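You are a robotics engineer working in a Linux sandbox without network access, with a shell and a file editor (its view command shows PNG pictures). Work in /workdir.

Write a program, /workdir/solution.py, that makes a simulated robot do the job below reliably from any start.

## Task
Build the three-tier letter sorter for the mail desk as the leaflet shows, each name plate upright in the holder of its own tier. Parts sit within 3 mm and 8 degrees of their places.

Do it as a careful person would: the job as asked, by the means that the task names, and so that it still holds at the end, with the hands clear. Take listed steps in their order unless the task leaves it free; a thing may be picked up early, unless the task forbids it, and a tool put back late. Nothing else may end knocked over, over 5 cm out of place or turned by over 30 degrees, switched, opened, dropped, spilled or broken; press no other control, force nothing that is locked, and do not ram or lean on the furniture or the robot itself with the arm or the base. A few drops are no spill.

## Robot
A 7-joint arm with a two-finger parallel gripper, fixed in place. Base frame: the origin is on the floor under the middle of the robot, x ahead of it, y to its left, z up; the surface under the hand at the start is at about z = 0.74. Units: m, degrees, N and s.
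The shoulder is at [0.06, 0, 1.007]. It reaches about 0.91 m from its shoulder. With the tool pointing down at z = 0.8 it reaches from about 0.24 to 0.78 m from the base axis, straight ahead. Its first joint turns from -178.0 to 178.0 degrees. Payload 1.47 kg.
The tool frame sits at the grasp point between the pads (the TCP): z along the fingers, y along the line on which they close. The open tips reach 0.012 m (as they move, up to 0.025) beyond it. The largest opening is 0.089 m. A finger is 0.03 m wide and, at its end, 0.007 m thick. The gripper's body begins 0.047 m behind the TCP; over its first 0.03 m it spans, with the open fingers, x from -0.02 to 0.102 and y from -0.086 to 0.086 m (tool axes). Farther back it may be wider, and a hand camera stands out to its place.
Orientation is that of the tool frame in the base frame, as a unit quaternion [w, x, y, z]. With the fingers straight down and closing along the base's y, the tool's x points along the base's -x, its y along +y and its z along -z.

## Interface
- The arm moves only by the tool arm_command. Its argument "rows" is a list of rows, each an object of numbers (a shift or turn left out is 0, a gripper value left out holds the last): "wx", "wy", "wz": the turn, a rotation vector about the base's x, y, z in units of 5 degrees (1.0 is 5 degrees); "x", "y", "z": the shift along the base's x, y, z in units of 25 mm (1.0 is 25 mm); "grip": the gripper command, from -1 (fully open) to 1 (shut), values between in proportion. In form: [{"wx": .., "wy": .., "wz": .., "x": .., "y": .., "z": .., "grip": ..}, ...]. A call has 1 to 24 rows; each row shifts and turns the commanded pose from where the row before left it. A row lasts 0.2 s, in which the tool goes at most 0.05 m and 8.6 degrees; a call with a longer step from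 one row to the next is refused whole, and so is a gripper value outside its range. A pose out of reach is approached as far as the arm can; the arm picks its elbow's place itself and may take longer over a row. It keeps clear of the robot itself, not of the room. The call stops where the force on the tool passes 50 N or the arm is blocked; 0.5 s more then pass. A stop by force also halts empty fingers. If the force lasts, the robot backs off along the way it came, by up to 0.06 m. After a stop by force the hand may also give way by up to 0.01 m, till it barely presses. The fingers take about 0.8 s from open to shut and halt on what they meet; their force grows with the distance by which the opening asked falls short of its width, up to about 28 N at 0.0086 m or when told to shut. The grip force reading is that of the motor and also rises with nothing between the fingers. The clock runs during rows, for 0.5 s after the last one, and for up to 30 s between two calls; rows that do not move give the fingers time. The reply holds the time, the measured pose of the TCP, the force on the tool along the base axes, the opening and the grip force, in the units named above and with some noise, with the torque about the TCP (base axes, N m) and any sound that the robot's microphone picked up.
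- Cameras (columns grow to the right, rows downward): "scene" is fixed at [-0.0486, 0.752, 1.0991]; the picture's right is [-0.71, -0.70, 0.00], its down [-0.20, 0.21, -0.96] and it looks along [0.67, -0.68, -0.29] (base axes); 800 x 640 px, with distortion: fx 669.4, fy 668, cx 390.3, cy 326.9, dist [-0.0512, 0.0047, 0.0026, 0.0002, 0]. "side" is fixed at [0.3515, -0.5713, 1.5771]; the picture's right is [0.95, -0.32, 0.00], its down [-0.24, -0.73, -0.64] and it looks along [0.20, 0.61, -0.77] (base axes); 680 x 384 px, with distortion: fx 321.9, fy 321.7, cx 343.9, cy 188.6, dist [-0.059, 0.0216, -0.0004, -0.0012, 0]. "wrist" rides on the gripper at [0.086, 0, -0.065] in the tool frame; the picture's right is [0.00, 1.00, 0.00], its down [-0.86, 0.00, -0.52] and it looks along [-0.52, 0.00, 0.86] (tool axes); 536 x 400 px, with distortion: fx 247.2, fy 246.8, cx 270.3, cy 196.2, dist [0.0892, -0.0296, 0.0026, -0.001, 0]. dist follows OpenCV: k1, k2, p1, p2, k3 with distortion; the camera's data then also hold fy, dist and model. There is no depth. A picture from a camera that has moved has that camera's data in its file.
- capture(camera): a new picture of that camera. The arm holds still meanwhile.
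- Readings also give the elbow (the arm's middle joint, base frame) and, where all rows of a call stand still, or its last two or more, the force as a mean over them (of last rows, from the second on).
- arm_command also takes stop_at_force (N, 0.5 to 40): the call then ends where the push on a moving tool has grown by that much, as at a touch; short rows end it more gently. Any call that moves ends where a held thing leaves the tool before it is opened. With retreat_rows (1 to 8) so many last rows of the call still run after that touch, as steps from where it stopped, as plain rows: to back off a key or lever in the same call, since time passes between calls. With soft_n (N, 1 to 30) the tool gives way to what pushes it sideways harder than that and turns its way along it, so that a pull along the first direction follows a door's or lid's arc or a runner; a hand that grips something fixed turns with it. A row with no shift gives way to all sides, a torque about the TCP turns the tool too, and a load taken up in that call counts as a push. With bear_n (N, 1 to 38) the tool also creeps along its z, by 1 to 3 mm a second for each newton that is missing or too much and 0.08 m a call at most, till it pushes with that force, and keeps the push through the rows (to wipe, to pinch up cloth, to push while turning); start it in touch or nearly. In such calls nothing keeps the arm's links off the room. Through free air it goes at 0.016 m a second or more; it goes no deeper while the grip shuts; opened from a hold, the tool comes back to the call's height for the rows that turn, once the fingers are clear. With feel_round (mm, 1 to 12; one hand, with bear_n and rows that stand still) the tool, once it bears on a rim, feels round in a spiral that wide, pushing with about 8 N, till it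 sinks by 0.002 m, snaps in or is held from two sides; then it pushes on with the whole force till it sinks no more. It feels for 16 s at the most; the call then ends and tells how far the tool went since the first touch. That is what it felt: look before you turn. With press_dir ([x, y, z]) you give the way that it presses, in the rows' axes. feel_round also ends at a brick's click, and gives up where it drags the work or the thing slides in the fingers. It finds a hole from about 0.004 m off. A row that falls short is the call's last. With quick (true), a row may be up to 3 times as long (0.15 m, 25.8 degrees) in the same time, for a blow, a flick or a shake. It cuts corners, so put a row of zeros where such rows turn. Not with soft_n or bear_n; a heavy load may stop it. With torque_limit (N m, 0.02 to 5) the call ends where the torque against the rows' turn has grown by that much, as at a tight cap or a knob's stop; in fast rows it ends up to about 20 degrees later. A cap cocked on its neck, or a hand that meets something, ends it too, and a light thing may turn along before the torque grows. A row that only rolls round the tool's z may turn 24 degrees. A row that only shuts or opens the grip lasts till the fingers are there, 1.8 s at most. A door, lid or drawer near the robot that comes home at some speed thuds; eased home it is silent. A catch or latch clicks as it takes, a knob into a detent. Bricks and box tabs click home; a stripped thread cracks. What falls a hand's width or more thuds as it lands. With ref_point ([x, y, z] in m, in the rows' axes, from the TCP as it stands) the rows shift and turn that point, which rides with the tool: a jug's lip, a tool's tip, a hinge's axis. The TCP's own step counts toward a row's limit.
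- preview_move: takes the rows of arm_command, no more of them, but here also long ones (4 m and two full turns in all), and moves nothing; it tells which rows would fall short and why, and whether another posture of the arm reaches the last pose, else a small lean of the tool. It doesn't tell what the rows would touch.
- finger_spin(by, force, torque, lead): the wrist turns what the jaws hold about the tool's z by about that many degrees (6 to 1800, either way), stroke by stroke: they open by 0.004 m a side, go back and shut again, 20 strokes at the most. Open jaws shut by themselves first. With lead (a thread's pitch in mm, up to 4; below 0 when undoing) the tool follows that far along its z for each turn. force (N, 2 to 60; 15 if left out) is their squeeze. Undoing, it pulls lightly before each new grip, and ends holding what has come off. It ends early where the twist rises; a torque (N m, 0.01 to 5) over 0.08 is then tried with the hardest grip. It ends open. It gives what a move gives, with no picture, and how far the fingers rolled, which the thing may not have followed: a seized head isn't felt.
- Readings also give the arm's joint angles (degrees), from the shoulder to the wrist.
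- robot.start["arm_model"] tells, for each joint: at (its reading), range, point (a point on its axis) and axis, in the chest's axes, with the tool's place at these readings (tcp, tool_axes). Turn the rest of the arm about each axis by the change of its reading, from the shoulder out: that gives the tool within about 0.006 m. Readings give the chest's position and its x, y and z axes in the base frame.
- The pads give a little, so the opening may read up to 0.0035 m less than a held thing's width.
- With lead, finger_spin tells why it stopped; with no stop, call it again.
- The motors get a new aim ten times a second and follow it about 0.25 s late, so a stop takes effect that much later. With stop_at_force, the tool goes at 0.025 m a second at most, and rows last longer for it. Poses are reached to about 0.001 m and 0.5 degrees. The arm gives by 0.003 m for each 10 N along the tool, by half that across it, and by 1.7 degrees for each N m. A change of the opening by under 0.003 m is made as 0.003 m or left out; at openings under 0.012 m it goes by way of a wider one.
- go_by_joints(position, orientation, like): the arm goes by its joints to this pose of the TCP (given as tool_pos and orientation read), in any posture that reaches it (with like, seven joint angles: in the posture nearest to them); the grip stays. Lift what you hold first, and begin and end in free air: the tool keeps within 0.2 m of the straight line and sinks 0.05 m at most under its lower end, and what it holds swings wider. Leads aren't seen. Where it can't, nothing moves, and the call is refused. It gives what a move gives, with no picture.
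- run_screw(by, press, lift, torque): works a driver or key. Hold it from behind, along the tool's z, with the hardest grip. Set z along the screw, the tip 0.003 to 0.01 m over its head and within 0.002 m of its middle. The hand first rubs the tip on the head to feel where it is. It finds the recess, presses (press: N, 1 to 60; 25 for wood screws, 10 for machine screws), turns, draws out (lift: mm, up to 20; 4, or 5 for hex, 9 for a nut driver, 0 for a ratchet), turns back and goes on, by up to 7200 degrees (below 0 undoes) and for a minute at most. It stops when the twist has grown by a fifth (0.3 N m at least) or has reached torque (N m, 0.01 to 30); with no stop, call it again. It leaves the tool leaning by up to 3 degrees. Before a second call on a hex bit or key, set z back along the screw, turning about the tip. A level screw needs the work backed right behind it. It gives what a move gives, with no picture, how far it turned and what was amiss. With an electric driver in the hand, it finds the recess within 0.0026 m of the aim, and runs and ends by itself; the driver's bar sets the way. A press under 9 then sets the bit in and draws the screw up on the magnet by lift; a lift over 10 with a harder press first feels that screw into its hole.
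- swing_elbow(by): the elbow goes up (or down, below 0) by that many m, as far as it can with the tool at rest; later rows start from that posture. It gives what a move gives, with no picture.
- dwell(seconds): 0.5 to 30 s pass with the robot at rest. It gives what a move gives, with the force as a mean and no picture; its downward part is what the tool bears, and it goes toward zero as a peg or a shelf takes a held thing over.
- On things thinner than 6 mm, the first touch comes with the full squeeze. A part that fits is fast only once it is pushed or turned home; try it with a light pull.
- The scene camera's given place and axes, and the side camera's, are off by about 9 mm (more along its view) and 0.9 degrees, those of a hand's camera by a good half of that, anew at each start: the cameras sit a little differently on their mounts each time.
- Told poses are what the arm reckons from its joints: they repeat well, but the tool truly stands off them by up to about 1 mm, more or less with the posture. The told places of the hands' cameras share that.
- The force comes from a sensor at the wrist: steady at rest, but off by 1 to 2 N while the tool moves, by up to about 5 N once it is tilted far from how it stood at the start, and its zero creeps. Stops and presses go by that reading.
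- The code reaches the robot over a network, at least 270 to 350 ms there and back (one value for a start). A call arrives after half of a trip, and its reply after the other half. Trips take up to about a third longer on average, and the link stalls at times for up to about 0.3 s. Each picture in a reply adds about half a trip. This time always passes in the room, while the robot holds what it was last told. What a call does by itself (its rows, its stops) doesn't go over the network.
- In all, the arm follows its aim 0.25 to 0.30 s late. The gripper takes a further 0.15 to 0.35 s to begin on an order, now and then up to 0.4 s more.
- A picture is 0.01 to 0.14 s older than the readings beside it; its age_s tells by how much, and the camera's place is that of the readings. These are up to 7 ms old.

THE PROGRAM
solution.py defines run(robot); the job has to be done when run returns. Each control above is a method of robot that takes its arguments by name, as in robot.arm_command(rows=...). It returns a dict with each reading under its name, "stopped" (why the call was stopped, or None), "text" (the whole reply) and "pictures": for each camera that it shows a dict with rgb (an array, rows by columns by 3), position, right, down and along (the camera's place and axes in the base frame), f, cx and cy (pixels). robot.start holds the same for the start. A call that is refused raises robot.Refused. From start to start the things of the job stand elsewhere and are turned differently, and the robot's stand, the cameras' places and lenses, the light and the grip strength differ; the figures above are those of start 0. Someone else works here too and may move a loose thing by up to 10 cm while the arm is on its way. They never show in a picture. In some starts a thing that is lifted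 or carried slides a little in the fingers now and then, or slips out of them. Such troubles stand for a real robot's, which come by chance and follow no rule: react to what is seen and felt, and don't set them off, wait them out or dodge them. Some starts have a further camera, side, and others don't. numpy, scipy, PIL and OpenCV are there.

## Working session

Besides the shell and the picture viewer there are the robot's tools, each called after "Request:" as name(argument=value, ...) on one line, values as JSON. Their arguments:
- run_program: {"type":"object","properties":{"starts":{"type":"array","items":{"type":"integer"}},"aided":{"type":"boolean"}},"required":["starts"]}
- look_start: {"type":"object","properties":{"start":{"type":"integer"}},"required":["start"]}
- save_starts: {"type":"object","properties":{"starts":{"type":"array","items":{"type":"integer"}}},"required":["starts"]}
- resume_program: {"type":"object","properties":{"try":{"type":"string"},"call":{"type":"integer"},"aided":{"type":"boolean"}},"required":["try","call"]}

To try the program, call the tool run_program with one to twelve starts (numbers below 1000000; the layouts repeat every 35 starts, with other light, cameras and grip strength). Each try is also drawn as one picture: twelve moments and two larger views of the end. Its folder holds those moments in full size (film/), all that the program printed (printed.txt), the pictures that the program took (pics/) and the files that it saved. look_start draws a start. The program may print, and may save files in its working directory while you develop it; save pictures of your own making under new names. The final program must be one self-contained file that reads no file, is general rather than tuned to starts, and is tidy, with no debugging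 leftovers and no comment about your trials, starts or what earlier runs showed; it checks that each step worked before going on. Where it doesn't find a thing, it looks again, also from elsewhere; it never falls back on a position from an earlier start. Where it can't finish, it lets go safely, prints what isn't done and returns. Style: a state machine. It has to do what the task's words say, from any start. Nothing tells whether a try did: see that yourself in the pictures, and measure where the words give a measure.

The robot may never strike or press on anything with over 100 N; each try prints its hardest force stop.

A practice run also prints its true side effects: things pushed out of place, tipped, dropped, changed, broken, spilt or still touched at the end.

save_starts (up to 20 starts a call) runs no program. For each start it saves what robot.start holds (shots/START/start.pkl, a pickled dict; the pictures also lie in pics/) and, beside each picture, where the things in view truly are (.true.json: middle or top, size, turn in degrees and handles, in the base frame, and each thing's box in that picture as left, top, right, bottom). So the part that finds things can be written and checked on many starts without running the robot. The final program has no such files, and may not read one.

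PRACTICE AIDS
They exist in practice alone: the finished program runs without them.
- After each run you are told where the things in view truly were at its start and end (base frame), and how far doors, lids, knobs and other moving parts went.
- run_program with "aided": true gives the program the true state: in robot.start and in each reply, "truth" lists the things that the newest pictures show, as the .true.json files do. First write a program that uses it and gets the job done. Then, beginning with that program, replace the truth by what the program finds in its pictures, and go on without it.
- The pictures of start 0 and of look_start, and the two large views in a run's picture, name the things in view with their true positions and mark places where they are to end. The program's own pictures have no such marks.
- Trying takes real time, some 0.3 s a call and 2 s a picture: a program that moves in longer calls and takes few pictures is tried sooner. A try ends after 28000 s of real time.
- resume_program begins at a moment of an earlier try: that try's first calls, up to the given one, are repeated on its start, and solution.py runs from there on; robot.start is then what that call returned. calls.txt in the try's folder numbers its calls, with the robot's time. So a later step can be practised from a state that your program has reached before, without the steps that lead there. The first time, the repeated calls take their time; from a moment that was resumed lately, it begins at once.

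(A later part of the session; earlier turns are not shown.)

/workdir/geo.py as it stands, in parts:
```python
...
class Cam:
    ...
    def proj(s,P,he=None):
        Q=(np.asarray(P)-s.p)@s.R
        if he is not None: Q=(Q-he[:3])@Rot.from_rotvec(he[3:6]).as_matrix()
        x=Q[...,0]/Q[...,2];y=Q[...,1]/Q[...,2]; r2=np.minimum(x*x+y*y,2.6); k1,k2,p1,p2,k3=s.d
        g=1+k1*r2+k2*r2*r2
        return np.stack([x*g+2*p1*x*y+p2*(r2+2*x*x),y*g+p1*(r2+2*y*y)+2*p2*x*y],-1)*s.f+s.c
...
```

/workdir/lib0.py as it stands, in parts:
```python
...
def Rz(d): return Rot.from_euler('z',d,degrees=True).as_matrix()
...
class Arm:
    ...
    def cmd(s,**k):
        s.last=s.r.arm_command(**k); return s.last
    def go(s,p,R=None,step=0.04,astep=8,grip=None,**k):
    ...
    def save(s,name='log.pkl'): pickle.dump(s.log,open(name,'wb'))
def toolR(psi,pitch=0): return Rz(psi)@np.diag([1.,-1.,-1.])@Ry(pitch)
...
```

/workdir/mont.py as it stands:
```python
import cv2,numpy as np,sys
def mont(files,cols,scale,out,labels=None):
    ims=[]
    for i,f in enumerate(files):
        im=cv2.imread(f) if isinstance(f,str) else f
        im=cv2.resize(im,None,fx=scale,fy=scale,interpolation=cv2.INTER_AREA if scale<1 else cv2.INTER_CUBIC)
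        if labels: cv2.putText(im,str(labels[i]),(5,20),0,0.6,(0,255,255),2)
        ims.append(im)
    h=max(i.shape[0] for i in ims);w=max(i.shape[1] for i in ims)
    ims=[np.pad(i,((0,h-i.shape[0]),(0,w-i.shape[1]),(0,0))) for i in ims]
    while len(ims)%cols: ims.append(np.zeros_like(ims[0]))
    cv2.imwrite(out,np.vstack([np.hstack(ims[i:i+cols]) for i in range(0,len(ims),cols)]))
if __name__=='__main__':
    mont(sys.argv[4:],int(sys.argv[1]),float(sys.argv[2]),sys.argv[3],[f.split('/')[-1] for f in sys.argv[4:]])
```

View /workdir/v/a.png

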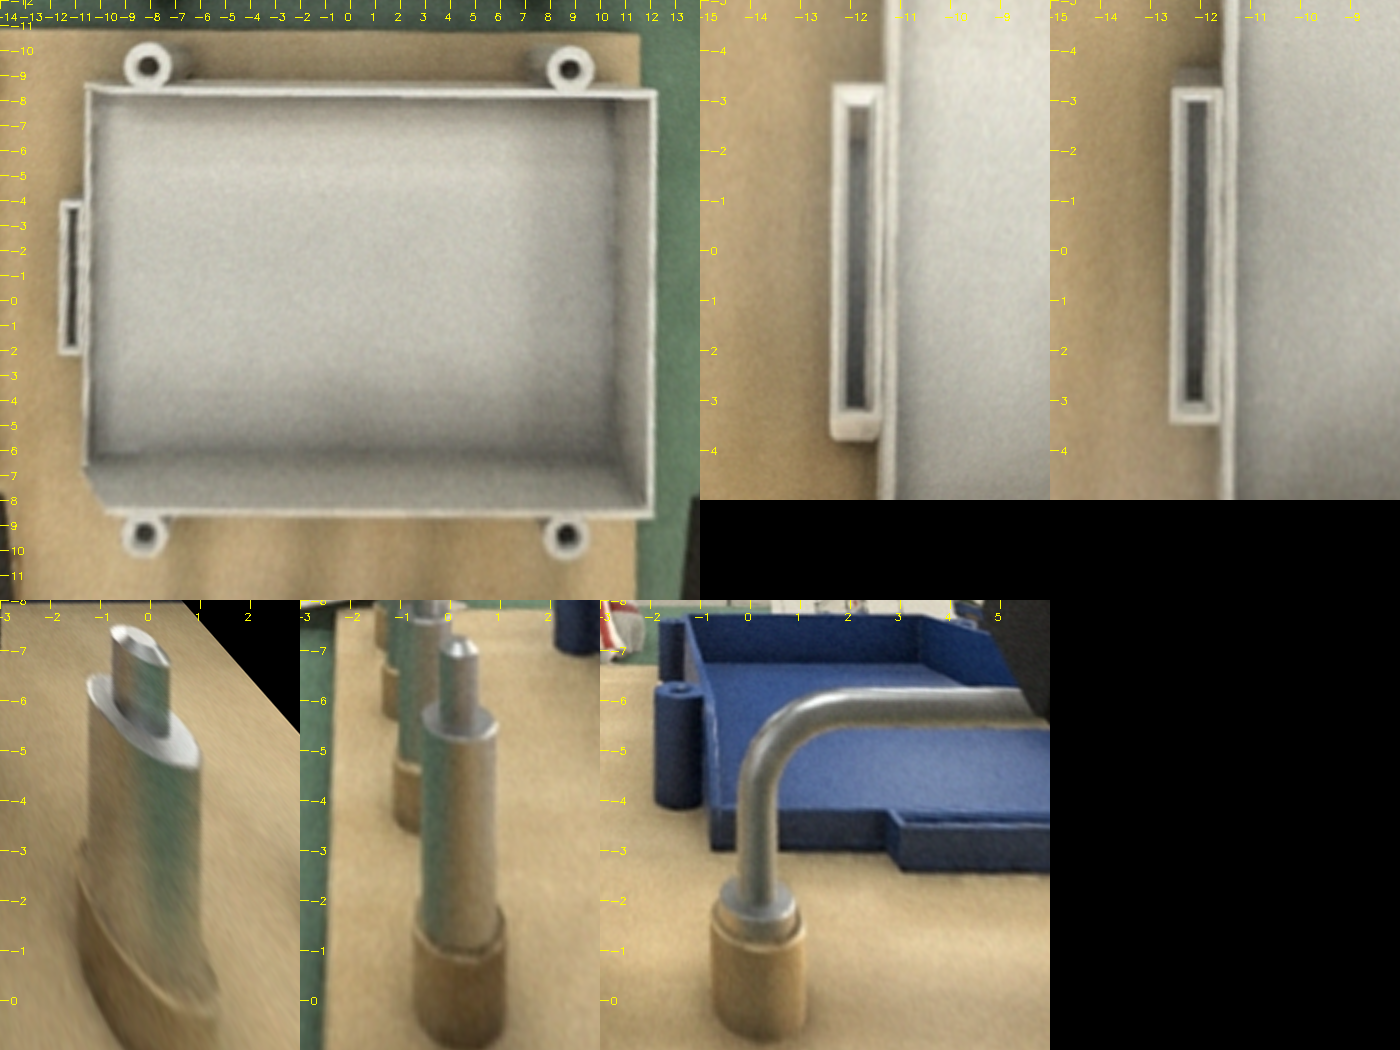

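```bash
cd /workdir; cat > fitdims.py <<'E'
from geo import *
from scipy.optimize import least_squares
from scipy.ndimage import map_coordinates
D0=dict(W=0.085,t=0.0025,xb=0.118,xf=-0.118,H=0.04,lip=0.015,xc=-0.098,fl=0.0025,bx=0.085,by=0.094,ro=0.0095,ri=0.0045,bh=0.04,hx=-0.128,hy=0.0335,hz=0.014,sx0=-0.1255,sx1=-0.1205,sy=0.031,tf=0.0025)
def seg(a,b,n):
    a=np.array(a,float);b=np.array(b,float);s=np.linspace(0.06,0.94,n)[:,None]
    return a+(b-a)*s,np.tile((b-a)/np.linalg.norm(b-a),(n,1))
def circ(c,r,n):
    a=np.arange(n)*2*np.pi/n
    return np.array(c)+r*np.stack([np.cos(a),np.sin(a),0*a],1),np.stack([-np.sin(a),np.cos(a),0*a],1)
def box(lo,hi):
    return [np.r_[s*np.eye(3)[i],(hi[i] if s>0 else -lo[i])] for i in range(3) for s in(1,-1)]
def tray(D):
    globals().update(D);E=[]
    for s in(1,-1):
        for y in(W,W-t):
            E+=[seg((xc,s*y,H),(xb,s*y,H),30),seg((xf,s*y,lip),(xc,s*y,H),6)]
        E+=[seg((xf,s*W,0),(xb,s*W,0),15),seg((xf+t,s*(W-t),fl),(xb-t,s*(W-t),fl),15),seg((xb,s*W,0),(xb,s*W,H),5),seg((xf,s*W,0),(xf,s*W,lip),3)]
        for x in(bx,-bx): E+=[circ((x,s*by,bh),ro,20),circ((x,s*by,bh),ri,14)]
        E+=[seg((hx,s*hy,hz),(xf,s*hy,hz),4),seg((sx0,s*sy,hz),(sx1,s*sy,hz),2),seg((hx,s*hy,0),(hx,s*hy,hz),4)]
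    E+=[seg((xb,-W,H),(xb,W,H),20),seg((xb-t,-W,H),(xb-t,W,H),20),seg((xb,-W,0),(xb,W,0),10),seg((xb-t,-W,fl),(xb-t,W,fl),10)]
    E+=[seg((xf,-W,lip),(xf,W,lip),20),seg((xf+tf,-W,lip),(xf+tf,W,lip),20),seg((xf,-W,0),(xf,W,0),20)]
    E+=[seg((x,-sy,hz),(x,sy,hz),14) for x in(hx,sx0,sx1)]+[seg((hx,-hy,0),(hx,hy,0),10)]
    S=[box((xf,-W,0),(xb,W,fl)),box((xb-t,-W,0),(xb,W,H)),box((xf,-W,0),(xf+tf,W,lip)),box((hx,-hy,0),(xf,hy,hz))]
    n=np.array([-(H-lip),0,xc-xf]);n/=np.linalg.norm(n)
    for s in(1,-1):
        S.append(box((xf,min(s*W,s*(W-t)),0),(xb,max(s*W,s*(W-t)),H))+[np.r_[n,n@[xc,0,H]]])
        for x in(bx,-bx):
            a=np.arange(12)*np.pi/6
            S.append([np.r_[np.cos(k),np.sin(k),0,np.cos(k)*x+np.sin(k)*s*by+ro*.96] for k in a]+[np.r_[0,0,1,bh],np.r_[0,0,-1,0]])
    return np.vstack([e[0] for e in E]),np.vstack([e[1] for e in E]),[np.array(s) for s in S]
def hidden(eye,P,S,eps=2e-4):
    h=np.zeros(len(P),bool)
    for s in S:
        a=s[:,3]-eps-s[:,:3]@eye; b=(P-eye)@s[:,:3].T
        with np.errstate(divide='ignore',invalid='ignore'): q=a/b
        lo=np.where(b<0,q,0).max(1);hi=np.where(b>0,q,1).min(1)
        h|=np.maximum(lo,0)<np.minimum(hi,1)
    return h
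def place(P,q): return P@Rz(np.degrees(q[3])).T+q[:3]
def match(img,uv,nn,R,sig):
    s=np.arange(-R-1.5,R+1.51,0.5);tt=np.stack([-nn[:,1],nn[:,0]],1)
    pr=0
    for k in(-1.5,0,1.5):
        g=(uv[:,None]+s[None,:,None]*nn[:,None]+k*tt[:,None]).astype(np.float32)
        pr=pr+cv2.remap(img,g[...,0],g[...,1],cv2.INTER_CUBIC,borderMode=cv2.BORDER_REPLICATE)/3
    g=np.linalg.norm(pr[:,2:]-pr[:,:-2],axis=2);s=s[1:-1]
    pk=(g[:,1:-1]>=g[:,2:])&(g[:,1:-1]>g[:,:-2])
    sc=np.where(pk,np.minimum(g[:,1:-1],25)*np.exp(-.5*(s[1:-1]/sig)**2),0);j=sc.argmax(1)+1;i=np.arange(len(j))
    a,b,c=g[i,j-1],g[i,j],g[i,j+1]
    return s[j]+0.25*(a-c)/np.minimum(a-2*b+c,-1e-6),np.where(sc.max(1)>0,b,0)
if __name__=='__main__':
    L=pickle.load(open('runs/005_start3/log.pkl','rb'))
    C=[Cam(r['pictures']['wrist']) for t_,r in L]
    use={0:0,1:0,2:0,3:0,4:0,5:0,6:0,7:0,8:0,13:0,15:0,16:0,17:1,18:1,19:1,20:1,21:1,22:1,23:1,24:1,25:2,26:2,27:2}
    poses=np.array([[0.532,0.314,0.748,0],[0.532,-0.174,0.748,0],[0.523,0.057,0.74,0]])
    keys=[k for k in D0 if k not in('H','bx')];he=np.zeros(6);D=dict(D0);dv=np.zeros((28,3))
    for it,(R,sig) in enumerate([(10,6),(8,5),(6,4),(5,3),(4,2),(3,2),(3,1.5),(3,1.5),(2,1.2),(2,1.2),(2,1.2),(2,1.2)]):
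        P,T,S=tray(D);obs=[]
        for i,k in use.items():
            c=C[i];q=poses[k];img=cv2.GaussianBlur(c.rgb.astype(np.float32),(0,0),0.6)
            eye=Rz(np.degrees(q[3])).T@(c.p+c.R@he[:3]-q[:3])
            Pw=place(P,q)+dv[i];uv=c.proj(Pw,he);tv=c.proj(place(P+1e-4*T,q)+dv[i],he)-uv;tv/=np.linalg.norm(tv,axis=1)[:,None];nn=np.stack([-tv[:,1],tv[:,0]],1)
            ok=~hidden(eye,P,S)&(uv>8).all(1)&(uv<[528,392]).all(1)&(((Pw-c.p)@c.R[:,2])>0.03)&~((uv[:,1]>245)&(abs(uv[:,0]-270)>95))
            ix=np.where(ok)[0];d,g=match(img,uv[ix],nn[ix],R,sig);m=g>4
            obs.append((i,k,ix[m],(uv[ix]+d[:,None]*nn[ix])[m],nn[ix][m],np.minimum(g[m],20)/20))
        free=it>=2;fv=it>=6
        def res(x):
            Dn=dict(D,**dict(zip(keys,x[18:18+len(keys)]))) if free else D;P=tray(Dn)[0];v=x[18+len(keys):].reshape(-1,3)*fv
            return np.concatenate([((C[i].proj(place(P[ix],x[6+4*k:10+4*k])+v[i],x[:6])-u)*n).sum(1)*w for i,k,ix,u,n,w in obs]+[(x[[8,12,16]]-[.748,.748,.74])*1e4,x[18+len(keys):]*1500,(x[18:18+len(keys)]-[D0[k] for k in keys])*100])
        x=np.r_[he,poses.ravel(),[D[k] for k in keys],dv.ravel()]
        r=least_squares(res,x,loss='soft_l1' if it<4 else 'cauchy',f_scale=max(0.3,sig/4),x_scale=1e-3,max_nfev=6);x=r.x
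        he=x[:6];poses=x[6:18].reshape(3,4);dv=x[18+len(keys):].reshape(-1,3)
        if free:D.update(zip(keys,x[18:18+len(keys)]))
        print(it,len(r.fun),np.median(abs(r.fun)).round(3),(he[:3]*1e3).round(2),np.degrees(he[3:]).round(2))
    print(poses.round(4));print({k:round(float(v)*1e3,2) for k,v in D.items()});print({i:(dv[i]*1e3).round(2).tolist() for i in use})
    pickle.dump((he,poses,D,dv),open('dims.pkl','wb'))
    ims=[];P,T,S=tray(D)
    for i,k,ix,u,n,w in obs:
        if i not in(7,21,22,25):continue
        im=cv2.resize(C[i].rgb[...,::-1],None,fx=3,fy=3,interpolation=cv2.INTER_CUBIC)
        for p in C[i].proj(place(P[ix],poses[k])+dv[i],he): cv2.circle(im,tuple(np.int32((p*3+1)*16)),20,(0,0,255),-1,cv2.LINE_AA,4)
        ims.append(im[300:900,400:1300] if i!=22 else im[250:850,500:1400])
    mont(ims,2,1,'v/a.png')
E
time python3 fitdims.py
```

```text
0 7807 1.141 [-0.95  0.1   0.09] [-0.    0.45 -0.12]
1 7804 0.961 [-1.32  0.25 -0.08] [ 0.01  0.65 -0.16]
2 7794 0.627 [-1.21  0.07 -0.81] [-0.01  0.7  -0.23]
3 7607 0.482 [-0.93  0.07 -1.35] [-0.03  0.67 -0.21]
4 7586 0.34 [-0.63  0.27 -1.7 ] [-0.02  0.62 -0.22]
5 7561 0.291 [-0.61  0.32 -1.77] [-0.03  0.62 -0.23]
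6 7543 0.24 [-0.45  0.1  -1.6 ] [-0.04  0.58 -0.26]
7 7549 0.237 [-0.42 -0.24 -0.97] [-0.05  0.58 -0.26]
8 7490 0.228 [-0.45 -0.28 -0.87] [-0.05  0.58 -0.26]
9 7481 0.226 [-0.45 -0.26 -0.9 ] [-0.05  0.58 -0.26]
10 7481 0.225 [-0.43 -0.25 -0.92] [-0.05  0.58 -0.26]
11 7477 0.226 [-0.44 -0.25 -0.92] [-0.05  0.58 -0.27]
[[ 5.325e-01  3.134e-01  7.480e-01 -2.000e-04]
 [ 5.325e-01 -1.748e-01  7.480e-01  4.000e-04]
 [ 5.239e-01  5.600e-02  7.396e-01  8.500e-03]]
{'W': 86.01, 't': 2.93, 'xb': 120.06, 'xf': -119.81, 'H': 40.0, 'lip': 13.56, 'xc': -100.05, 'fl': 4.52, 'bx': 85.0, 'by': 94.14, 'ro': 9.43, 'ri': 3.91, 'bh': 39.34, 'hx': -130.38, 'hy': 33.92, 'hz': 12.64, 'sx0': -127.12, 'sx1': -123.3, 'sy': 30.56, 'tf': 2.61}
{0: [0.19, -0.42, 0.06], 1: [-0.1, 0.09, 0.13], 2: [0.18, 0.05, -0.08], 3: [-0.05, 0.06, -0.32], 4: [-0.36, 0.07, -0.13], 5: [-0.04, -0.2, 0.05], 6: [-0.06, 0.14, 0.11], 7: [-0.08, 0.03, 0.28], 8: [0.52, -0.57, -0.07], 13: [1.34, -0.2, 0.24], 15: [0.0, 0.07, 0.03], 16: [0.09, -0.11, 0.02], 17: [0.06, -0.11, -0.29], 18: [0.26, 0.05, -0.19], 19: [-0.03, -0.01, 0.03], 20: [-0.23, -0.02, 0.11], 21: [-0.06, 0.19, 0.19], 22: [-0.02, 0.18, 0.5], 23: [0.04, -0.04, -0.11], 24: [0.01, -0.14, -0.01], 25: [-0.09, -0.03, -0.15], 26: [0.09, 0.31, 0.05], 27: [0.0, -0.08, -0.05]}
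real	0m35.079s
user	0m46.071s
sys	0m0.337s
```

View /workdir/v/a.png

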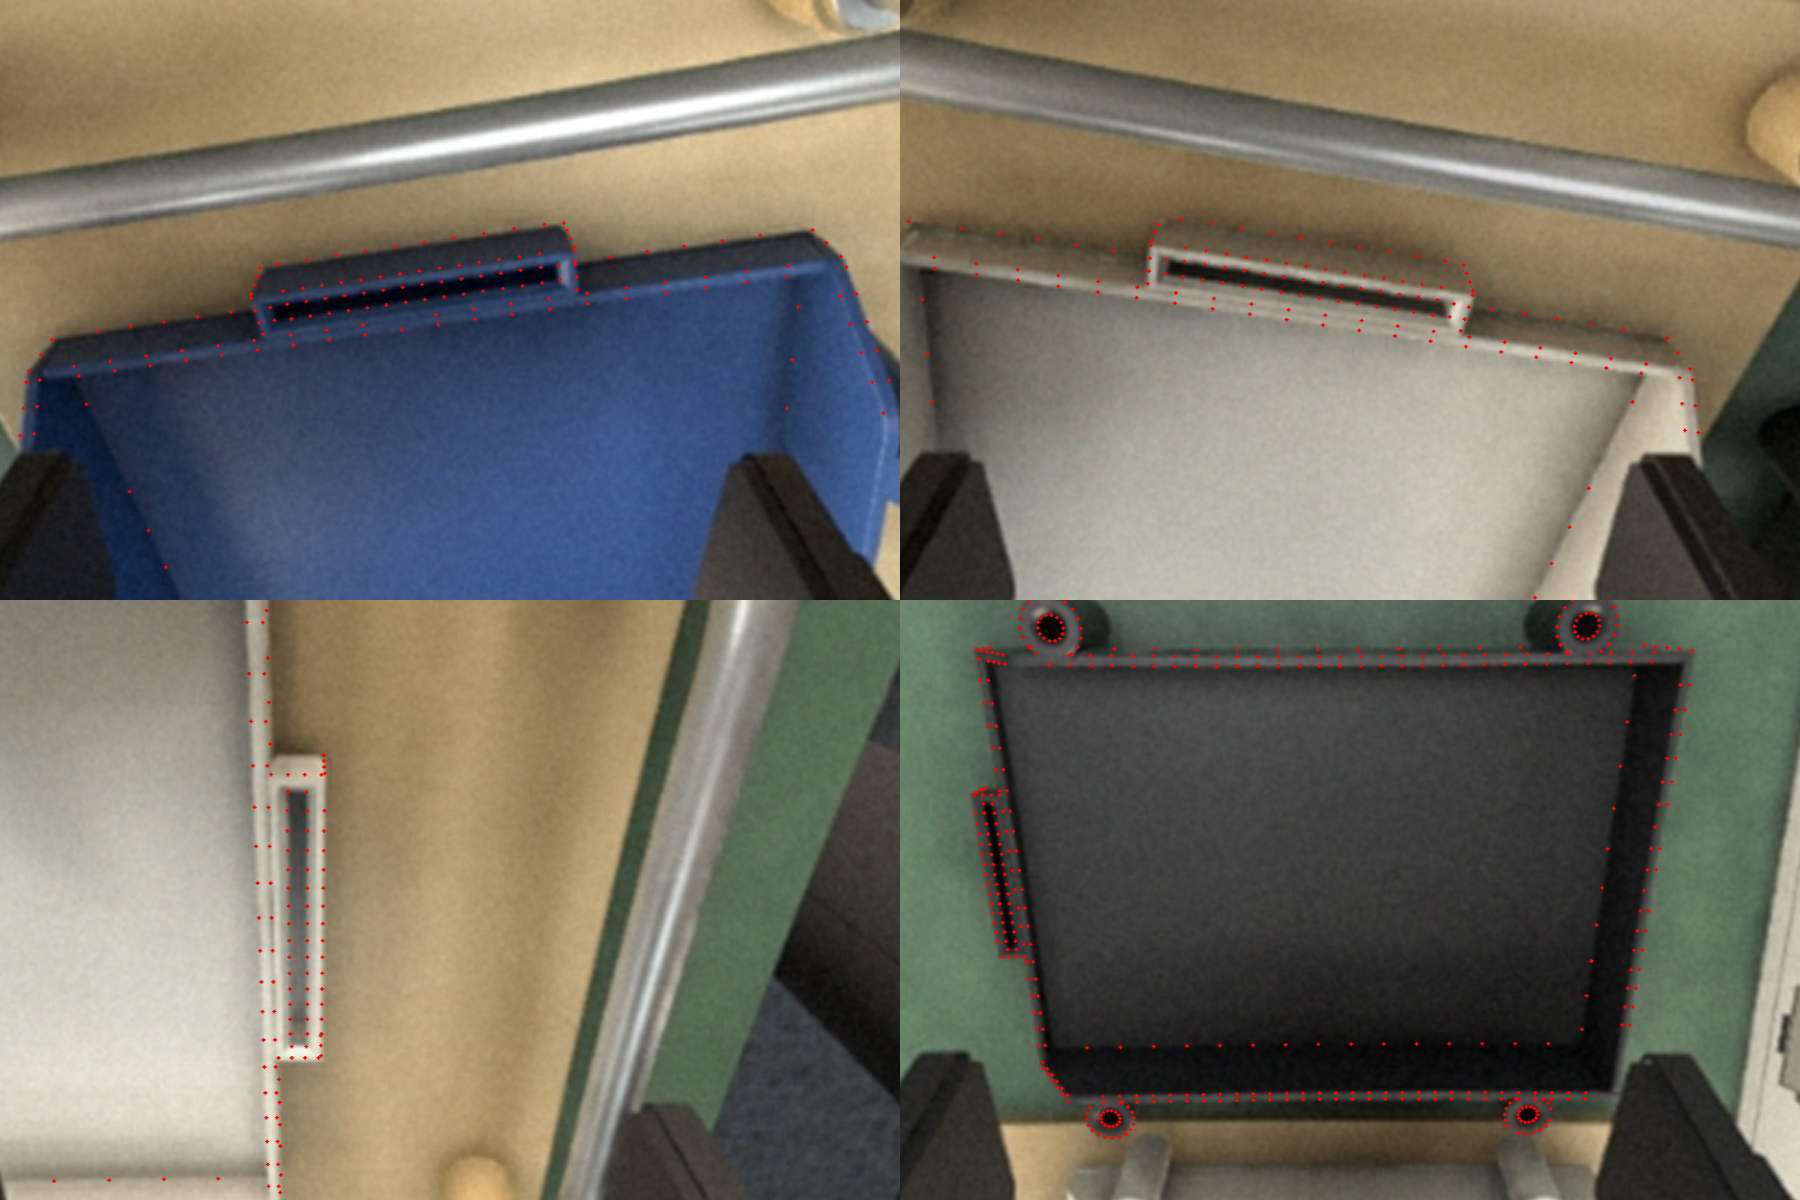

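```bash
cd /workdir; cat >> lib0.py <<'E'
def G(w): return float(np.clip(1-2*w/0.0888,-1,1))
def st(a,tag=''):
    r=a.last; print(tag,r['t'],r['tool_pos'],np.round(Rot.from_matrix(a.R).as_euler('xyz',degrees=True),1),'F',r['ft_force'],'T',r['wrist_torque'],'w',r['grip_width'],r['gripper_force'],r['stopped'] or '',{k:v for k,v in r.items() if 'sound' in k or 'heard' in k} or '')
def shot(a,tag,cam='wrist'):
    a.log.append((tag,dict(a.last,pictures=a.r.capture(camera=cam)['pictures'])))
E
cat lib0.py > solution.py; cat >> solution.py <<'E'
import time
def run(robot):
    a=Arm(robot)
    a.go([0.42,0.1,1.0],toolR(100));st(a)
    P=[0.53,-0.17,0.85];R=toolR(0)
    a.go(P,R);st(a)
    for i in range(2): a.cmd(rows=[{}]);st(a,'still')
    for i in range(4): a.go(P,R);st(a,'corr')
    for i in range(4): a.cmd(rows=[{'x':0.008}]);st(a,'0.2mm')
    for w in (0.0888,0.06,0.04,0.03,0.02,0.015,0.008,0.0):
        a.cmd(rows=[{'grip':G(w)}]);st(a,f'w{w}');shot(a,f'w{w}')
    a.go([0.53,-0.17,0.90]);a.go([0.33,0.056,0.9],toolR(90))
    for w in (0.0,0.015,0.03,0.06):
        a.cmd(rows=[{'grip':G(w)}]);a.go([0.33,0.056,0.772]);a.go([0.33,0.056,0.745],step=0.002,stop_at_force=3);st(a,f'touch{w}');print(a.last['text']) if w==0 else 0
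        a.go([0.33,0.056,0.775])
    a.go([0.33,0.056,0.9]);a.cmd(rows=[{'grip':G(0.02)}])
    R=toolR(-90+0)
    R=toolR(90)
    p=np.array([0.3583,0.4775,0.79])
    a.go(p+[0,0,0.1],R);a.go(p+[0,0,0.03],R);a.go(p+[0,0,0.03],R);shot(a,'plate hover');a.go(p,R,stop_at_force=5);st(a,'at plate')
    a.cmd(rows=[{'grip':1}]);st(a,'grip');shot(a,'plate grip')
    a.go(p+[0,0,0.02],R,step=0.005);st(a);a.go(p+[0,0,0.1],R);st(a,'lift');shot(a,'plate lift')
    R=toolR(90.5);q=np.array([0.5239-0.1252,0.056-0.001,0.74+0.042+0.02])
    a.go(q+[0,0,0.09],R);a.go(q,R);a.go(q,R);st(a,'hover');shot(a,'plate over');shot(a,'plate over','scene')
    for i in range(30):
        a.cmd(rows=[{'z':-0.04}]);st(a,'dn')
        if 'click' in a.last['text']: print(a.last['text'])
        if a.last['ft_force'][2]>25: break
    shot(a,'plate in');a.cmd(rows=[{'grip':G(0.02)}]);st(a);a.go(q+[0,0,0.03],R);shot(a,'plate done');a.go(q+[0,0,0.11],R)
    a.cmd(rows=[{'grip':G(0.035)}])
    R=toolR(90);p=np.array([0.4553,0.4875,0.75+0.056])
    a.go(p+[0,0,0.1],R);a.go(p+[0,0,0.05],R);a.go(p+[0,0,0.05],R);shot(a,'riser hover');a.go(p,R,stop_at_force=5);st(a,'at riser')
    a.cmd(rows=[{'grip':1}]);st(a,'grip');shot(a,'riser grip')
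    a.go(p+[0,0,0.02],R,step=0.005);st(a);a.go(p+[0,0,0.1],R);st(a,'lift');shot(a,'riser lift')
    q=np.array([0.5239-0.085-0.0008,0.056+0.094-0.0007,0.78+0.056+0.003])
    a.go(q+[0,0,0.07],R);a.go(q,R);a.go(q,R);st(a,'hover');shot(a,'riser over');shot(a,'riser over','scene')
    for i in range(32):
        a.cmd(rows=[{'z':-0.04}]);st(a,'dn')
        if 'click' in a.last['text']: print(a.last['text'])
        if a.last['ft_force'][2]>30: break
    shot(a,'riser in');a.cmd(rows=[{'grip':G(0.035)}]);st(a);a.go(q+[0,0,0.04],R);shot(a,'riser done');a.go(q+[0,0,0.11],R)
    a.save()
E
```

```text
(no output)
```

Request:
run_program(starts=[3])

```text
start 3: the program ran to its end; ended at 184 s after 147 calls; force stops 0; side effects: none; picture: runs/006_start3/film.png
truly, at the start (base frame, m): black letter tier middle [0.518, 0.057, 0.76], turned -90.0 degrees; blue letter tier middle [0.527, 0.314, 0.768], turned -90.0 degrees; tier riser middle [0.455, 0.488, 0.786], turned -90.0 degrees; tier riser middle [0.51, 0.488, 0.786], turned -90.0 degrees; tier riser middle [0.565, 0.488, 0.786], turned -90.0 degrees; tier riser middle [0.62, 0.488, 0.786], turned -90.0 degrees; carrying hoop middle [0.358, 0.31, 0.781], turned 0.0 degrees; red name plate middle [0.358, 0.478, 0.763], turned -90.0 degrees; yellow name plate middle [0.403, 0.478, 0.763], turned -90.0 degrees; white letter tier middle [0.527, -0.174, 0.768], turned -90.0 degrees; tier riser middle [0.455, -0.348, 0.786], turned -90.0 degrees; tier riser middle [0.51, -0.348, 0.786], turned -90.0 degrees; tier riser middle [0.565, -0.348, 0.786], turned -90.0 degrees; tier riser middle [0.62, -0.348, 0.786], turned -90.0 degrees; carrying hoop middle [0.358, -0.17, 0.781], turned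 0.0 degrees; green name plate middle [0.375, -0.338, 0.763], turned -90.0 degrees
truly, at the end (base frame, m): black letter tier middle [0.518, 0.057, 0.76], turned -90.0 degrees; blue letter tier middle [0.527, 0.314, 0.768], turned -90.0 degrees; tier riser middle [0.438, 0.15, 0.8], turned -91.0 degrees; tier riser middle [0.51, 0.488, 0.786], turned -90.0 degrees; tier riser middle [0.565, 0.488, 0.786], turned -90.0 degrees; tier riser middle [0.62, 0.488, 0.786], turned -90.0 degrees; carrying hoop middle [0.358, 0.31, 0.781], turned 0.0 degrees; red name plate middle [0.399, 0.056, 0.759], turned -89.0 degrees; yellow name plate middle [0.403, 0.478, 0.763], turned -90.0 degrees; white letter tier middle [0.527, -0.174, 0.768], turned -90.0 degrees; tier riser middle [0.455, -0.348, 0.786], turned -90.0 degrees; tier riser middle [0.51, -0.348, 0.786], turned -90.0 degrees; tier riser middle [0.565, -0.348, 0.786], turned -90.0 degrees; tier riser middle [0.62, -0.348, 0.786], turned -90.0 degrees; carrying hoop middle [0.358, -0.17, 0.781], turned 0.0 degrees; green name plate middle [0.375, -0.338, 0.763], turned -90.0 degrees
495, 0.8257] [1.799e+02 1.000e-01 8.980e+01] F [-0.6, -0.1, -0.4] T [0.0, -0.09, 0.0] w 0.0148 25.9  
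dn 158.3 [0.4376, 0.1495, 0.8257] [1.799e+02 1.000e-01 8.980e+01] F [-0.4, 0.0, -0.7] T [0.01, -0.08, 0.01] w 0.0148 25.8  
dn 159.4 [0.4377, 0.1496, 0.8244] [1.799e+02 1.000e-01 8.980e+01] F [-0.5, -0.1, -0.4] T [0.0, -0.07, 0.0] w 0.0148 25.6  
dn 160.5 [0.4376, 0.1496, 0.8233] [1.799e+02 1.000e-01 8.980e+01] F [-0.3, 0.0, 0.1] T [-0.01, -0.05, -0.01] w 0.0148 26.2  
dn 161.6 [0.4376, 0.1494, 0.822] [1.799e+02 1.000e-01 8.980e+01] F [-0.2, 0.0, 0.1] T [-0.01, -0.03, -0.01] w 0.0148 25.9  
dn 162.7 [0.4376, 0.1496, 0.8211] [1.799e+02 1.000e-01 8.980e+01] F [-0.2, 0.1, 0.0] T [-0.01, -0.07, 0.01] w 0.0148 26.2  
dn 163.7 [0.4377, 0.1495, 0.82] [1.799e+02 1.000e-01 8.980e+01] F [-0.4, -0.3, 0.5] T [0.07, -0.08, 0.01] w 0.0148 25.9  
dn 164.8 [0.4376, 0.1494, 0.82] [1.799e+02 1.000e-01 8.980e+01] F [-1.2, -0.8, 2.7] T [0.06, -0.05, 0.0] w 0.0148 25.6  
dn 165.9 [0.4377, 0.1495, 0.82] [1.799e+02 1.000e-01 8.980e+01] F [-2.2, -1.2, 5.2] T [0.03, -0.02, 0.0] w 0.0148 26.1  
dn 167.0 [0.4377, 0.1495, 0.82] [179.9   0.2  89.8] F [-3.2, -1.6, 7.7] T [0.01, 0.01, 0.0] w 0.0148 25.8  
dn 168.1 [0.4378, 0.1495, 0.82] [180.    0.2  89.8] F [-4.3, -2.2, 10.2] T [0.0, 0.04, 0.0] w 0.0148 25.6  
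dn 169.2 [0.4379, 0.1495, 0.82] [180.    0.2  89.8] F [-5.3, -2.7, 12.6] T [-0.01, 0.07, 0.0] w 0.0148 25.7  
dn 170.3 [0.438, 0.1496, 0.82] [180.    0.2  89.8] F [-6.3, -3.3, 15.1] T [-0.01, 0.11, 0.0] w 0.0148 25.5  
dn 171.4 [0.4382, 0.1497, 0.8198] [180.    0.2  89.8] F [-7.1, -3.5, 17.2] T [-0.02, 0.14, 0.01] w 0.0148 26.0  
dn 172.5 [0.438, 0.1499, 0.8196] [ 1.799e+02 -1.000e-01  8.980e+01] F [-6.4, -2.4, 17.2] T [0.02, 0.17, 0.0] w 0.0148 25.5  
dn 173.6 [0.4382, 0.15, 0.8191] [ 1.799e+02 -1.000e-01  8.980e+01] F [-6.6, -2.3, 17.2] T [-0.01, 0.13, 0.01] w 0.0148 26.6  
dn 174.7 [0.4386, 0.1501, 0.8172] [ 1.799e+02 -1.000e-01  8.980e+01] F [-6.0, -1.9, 17.2] T [-0.02, 0.19, 0.01] w 0.0148 25.8  
dn 175.8 [0.4387, 0.1502, 0.8168] [ 1.799e+02 -1.000e-01  8.980e+01] F [-6.3, -2.3, 17.6] T [-0.01, 0.19, 0.01] w 0.0148 26.3  
dn 176.8 [0.4388, 0.1505, 0.8163] [ 1.799e+02 -1.000e-01  8.980e+01] F [-6.4, -2.4, 17.8] T [-0.01, 0.19, 0.0] w 0.0148 25.4  
dn 177.9 [0.4386, 0.1505, 0.8142] [179.8  -0.   89.9] F [-5.5, -1.8, 15.9] T [0.01, 0.19, 0.0] w 0.0148 26.2  
 180.6 [0.4384, 0.1506, 0.8142] [1.799e+02 1.000e-01 8.980e+01] F [-0.2, -0.2, 0.0] T [0.01, -0.02, 0.01] w 0.0349 0.1
```

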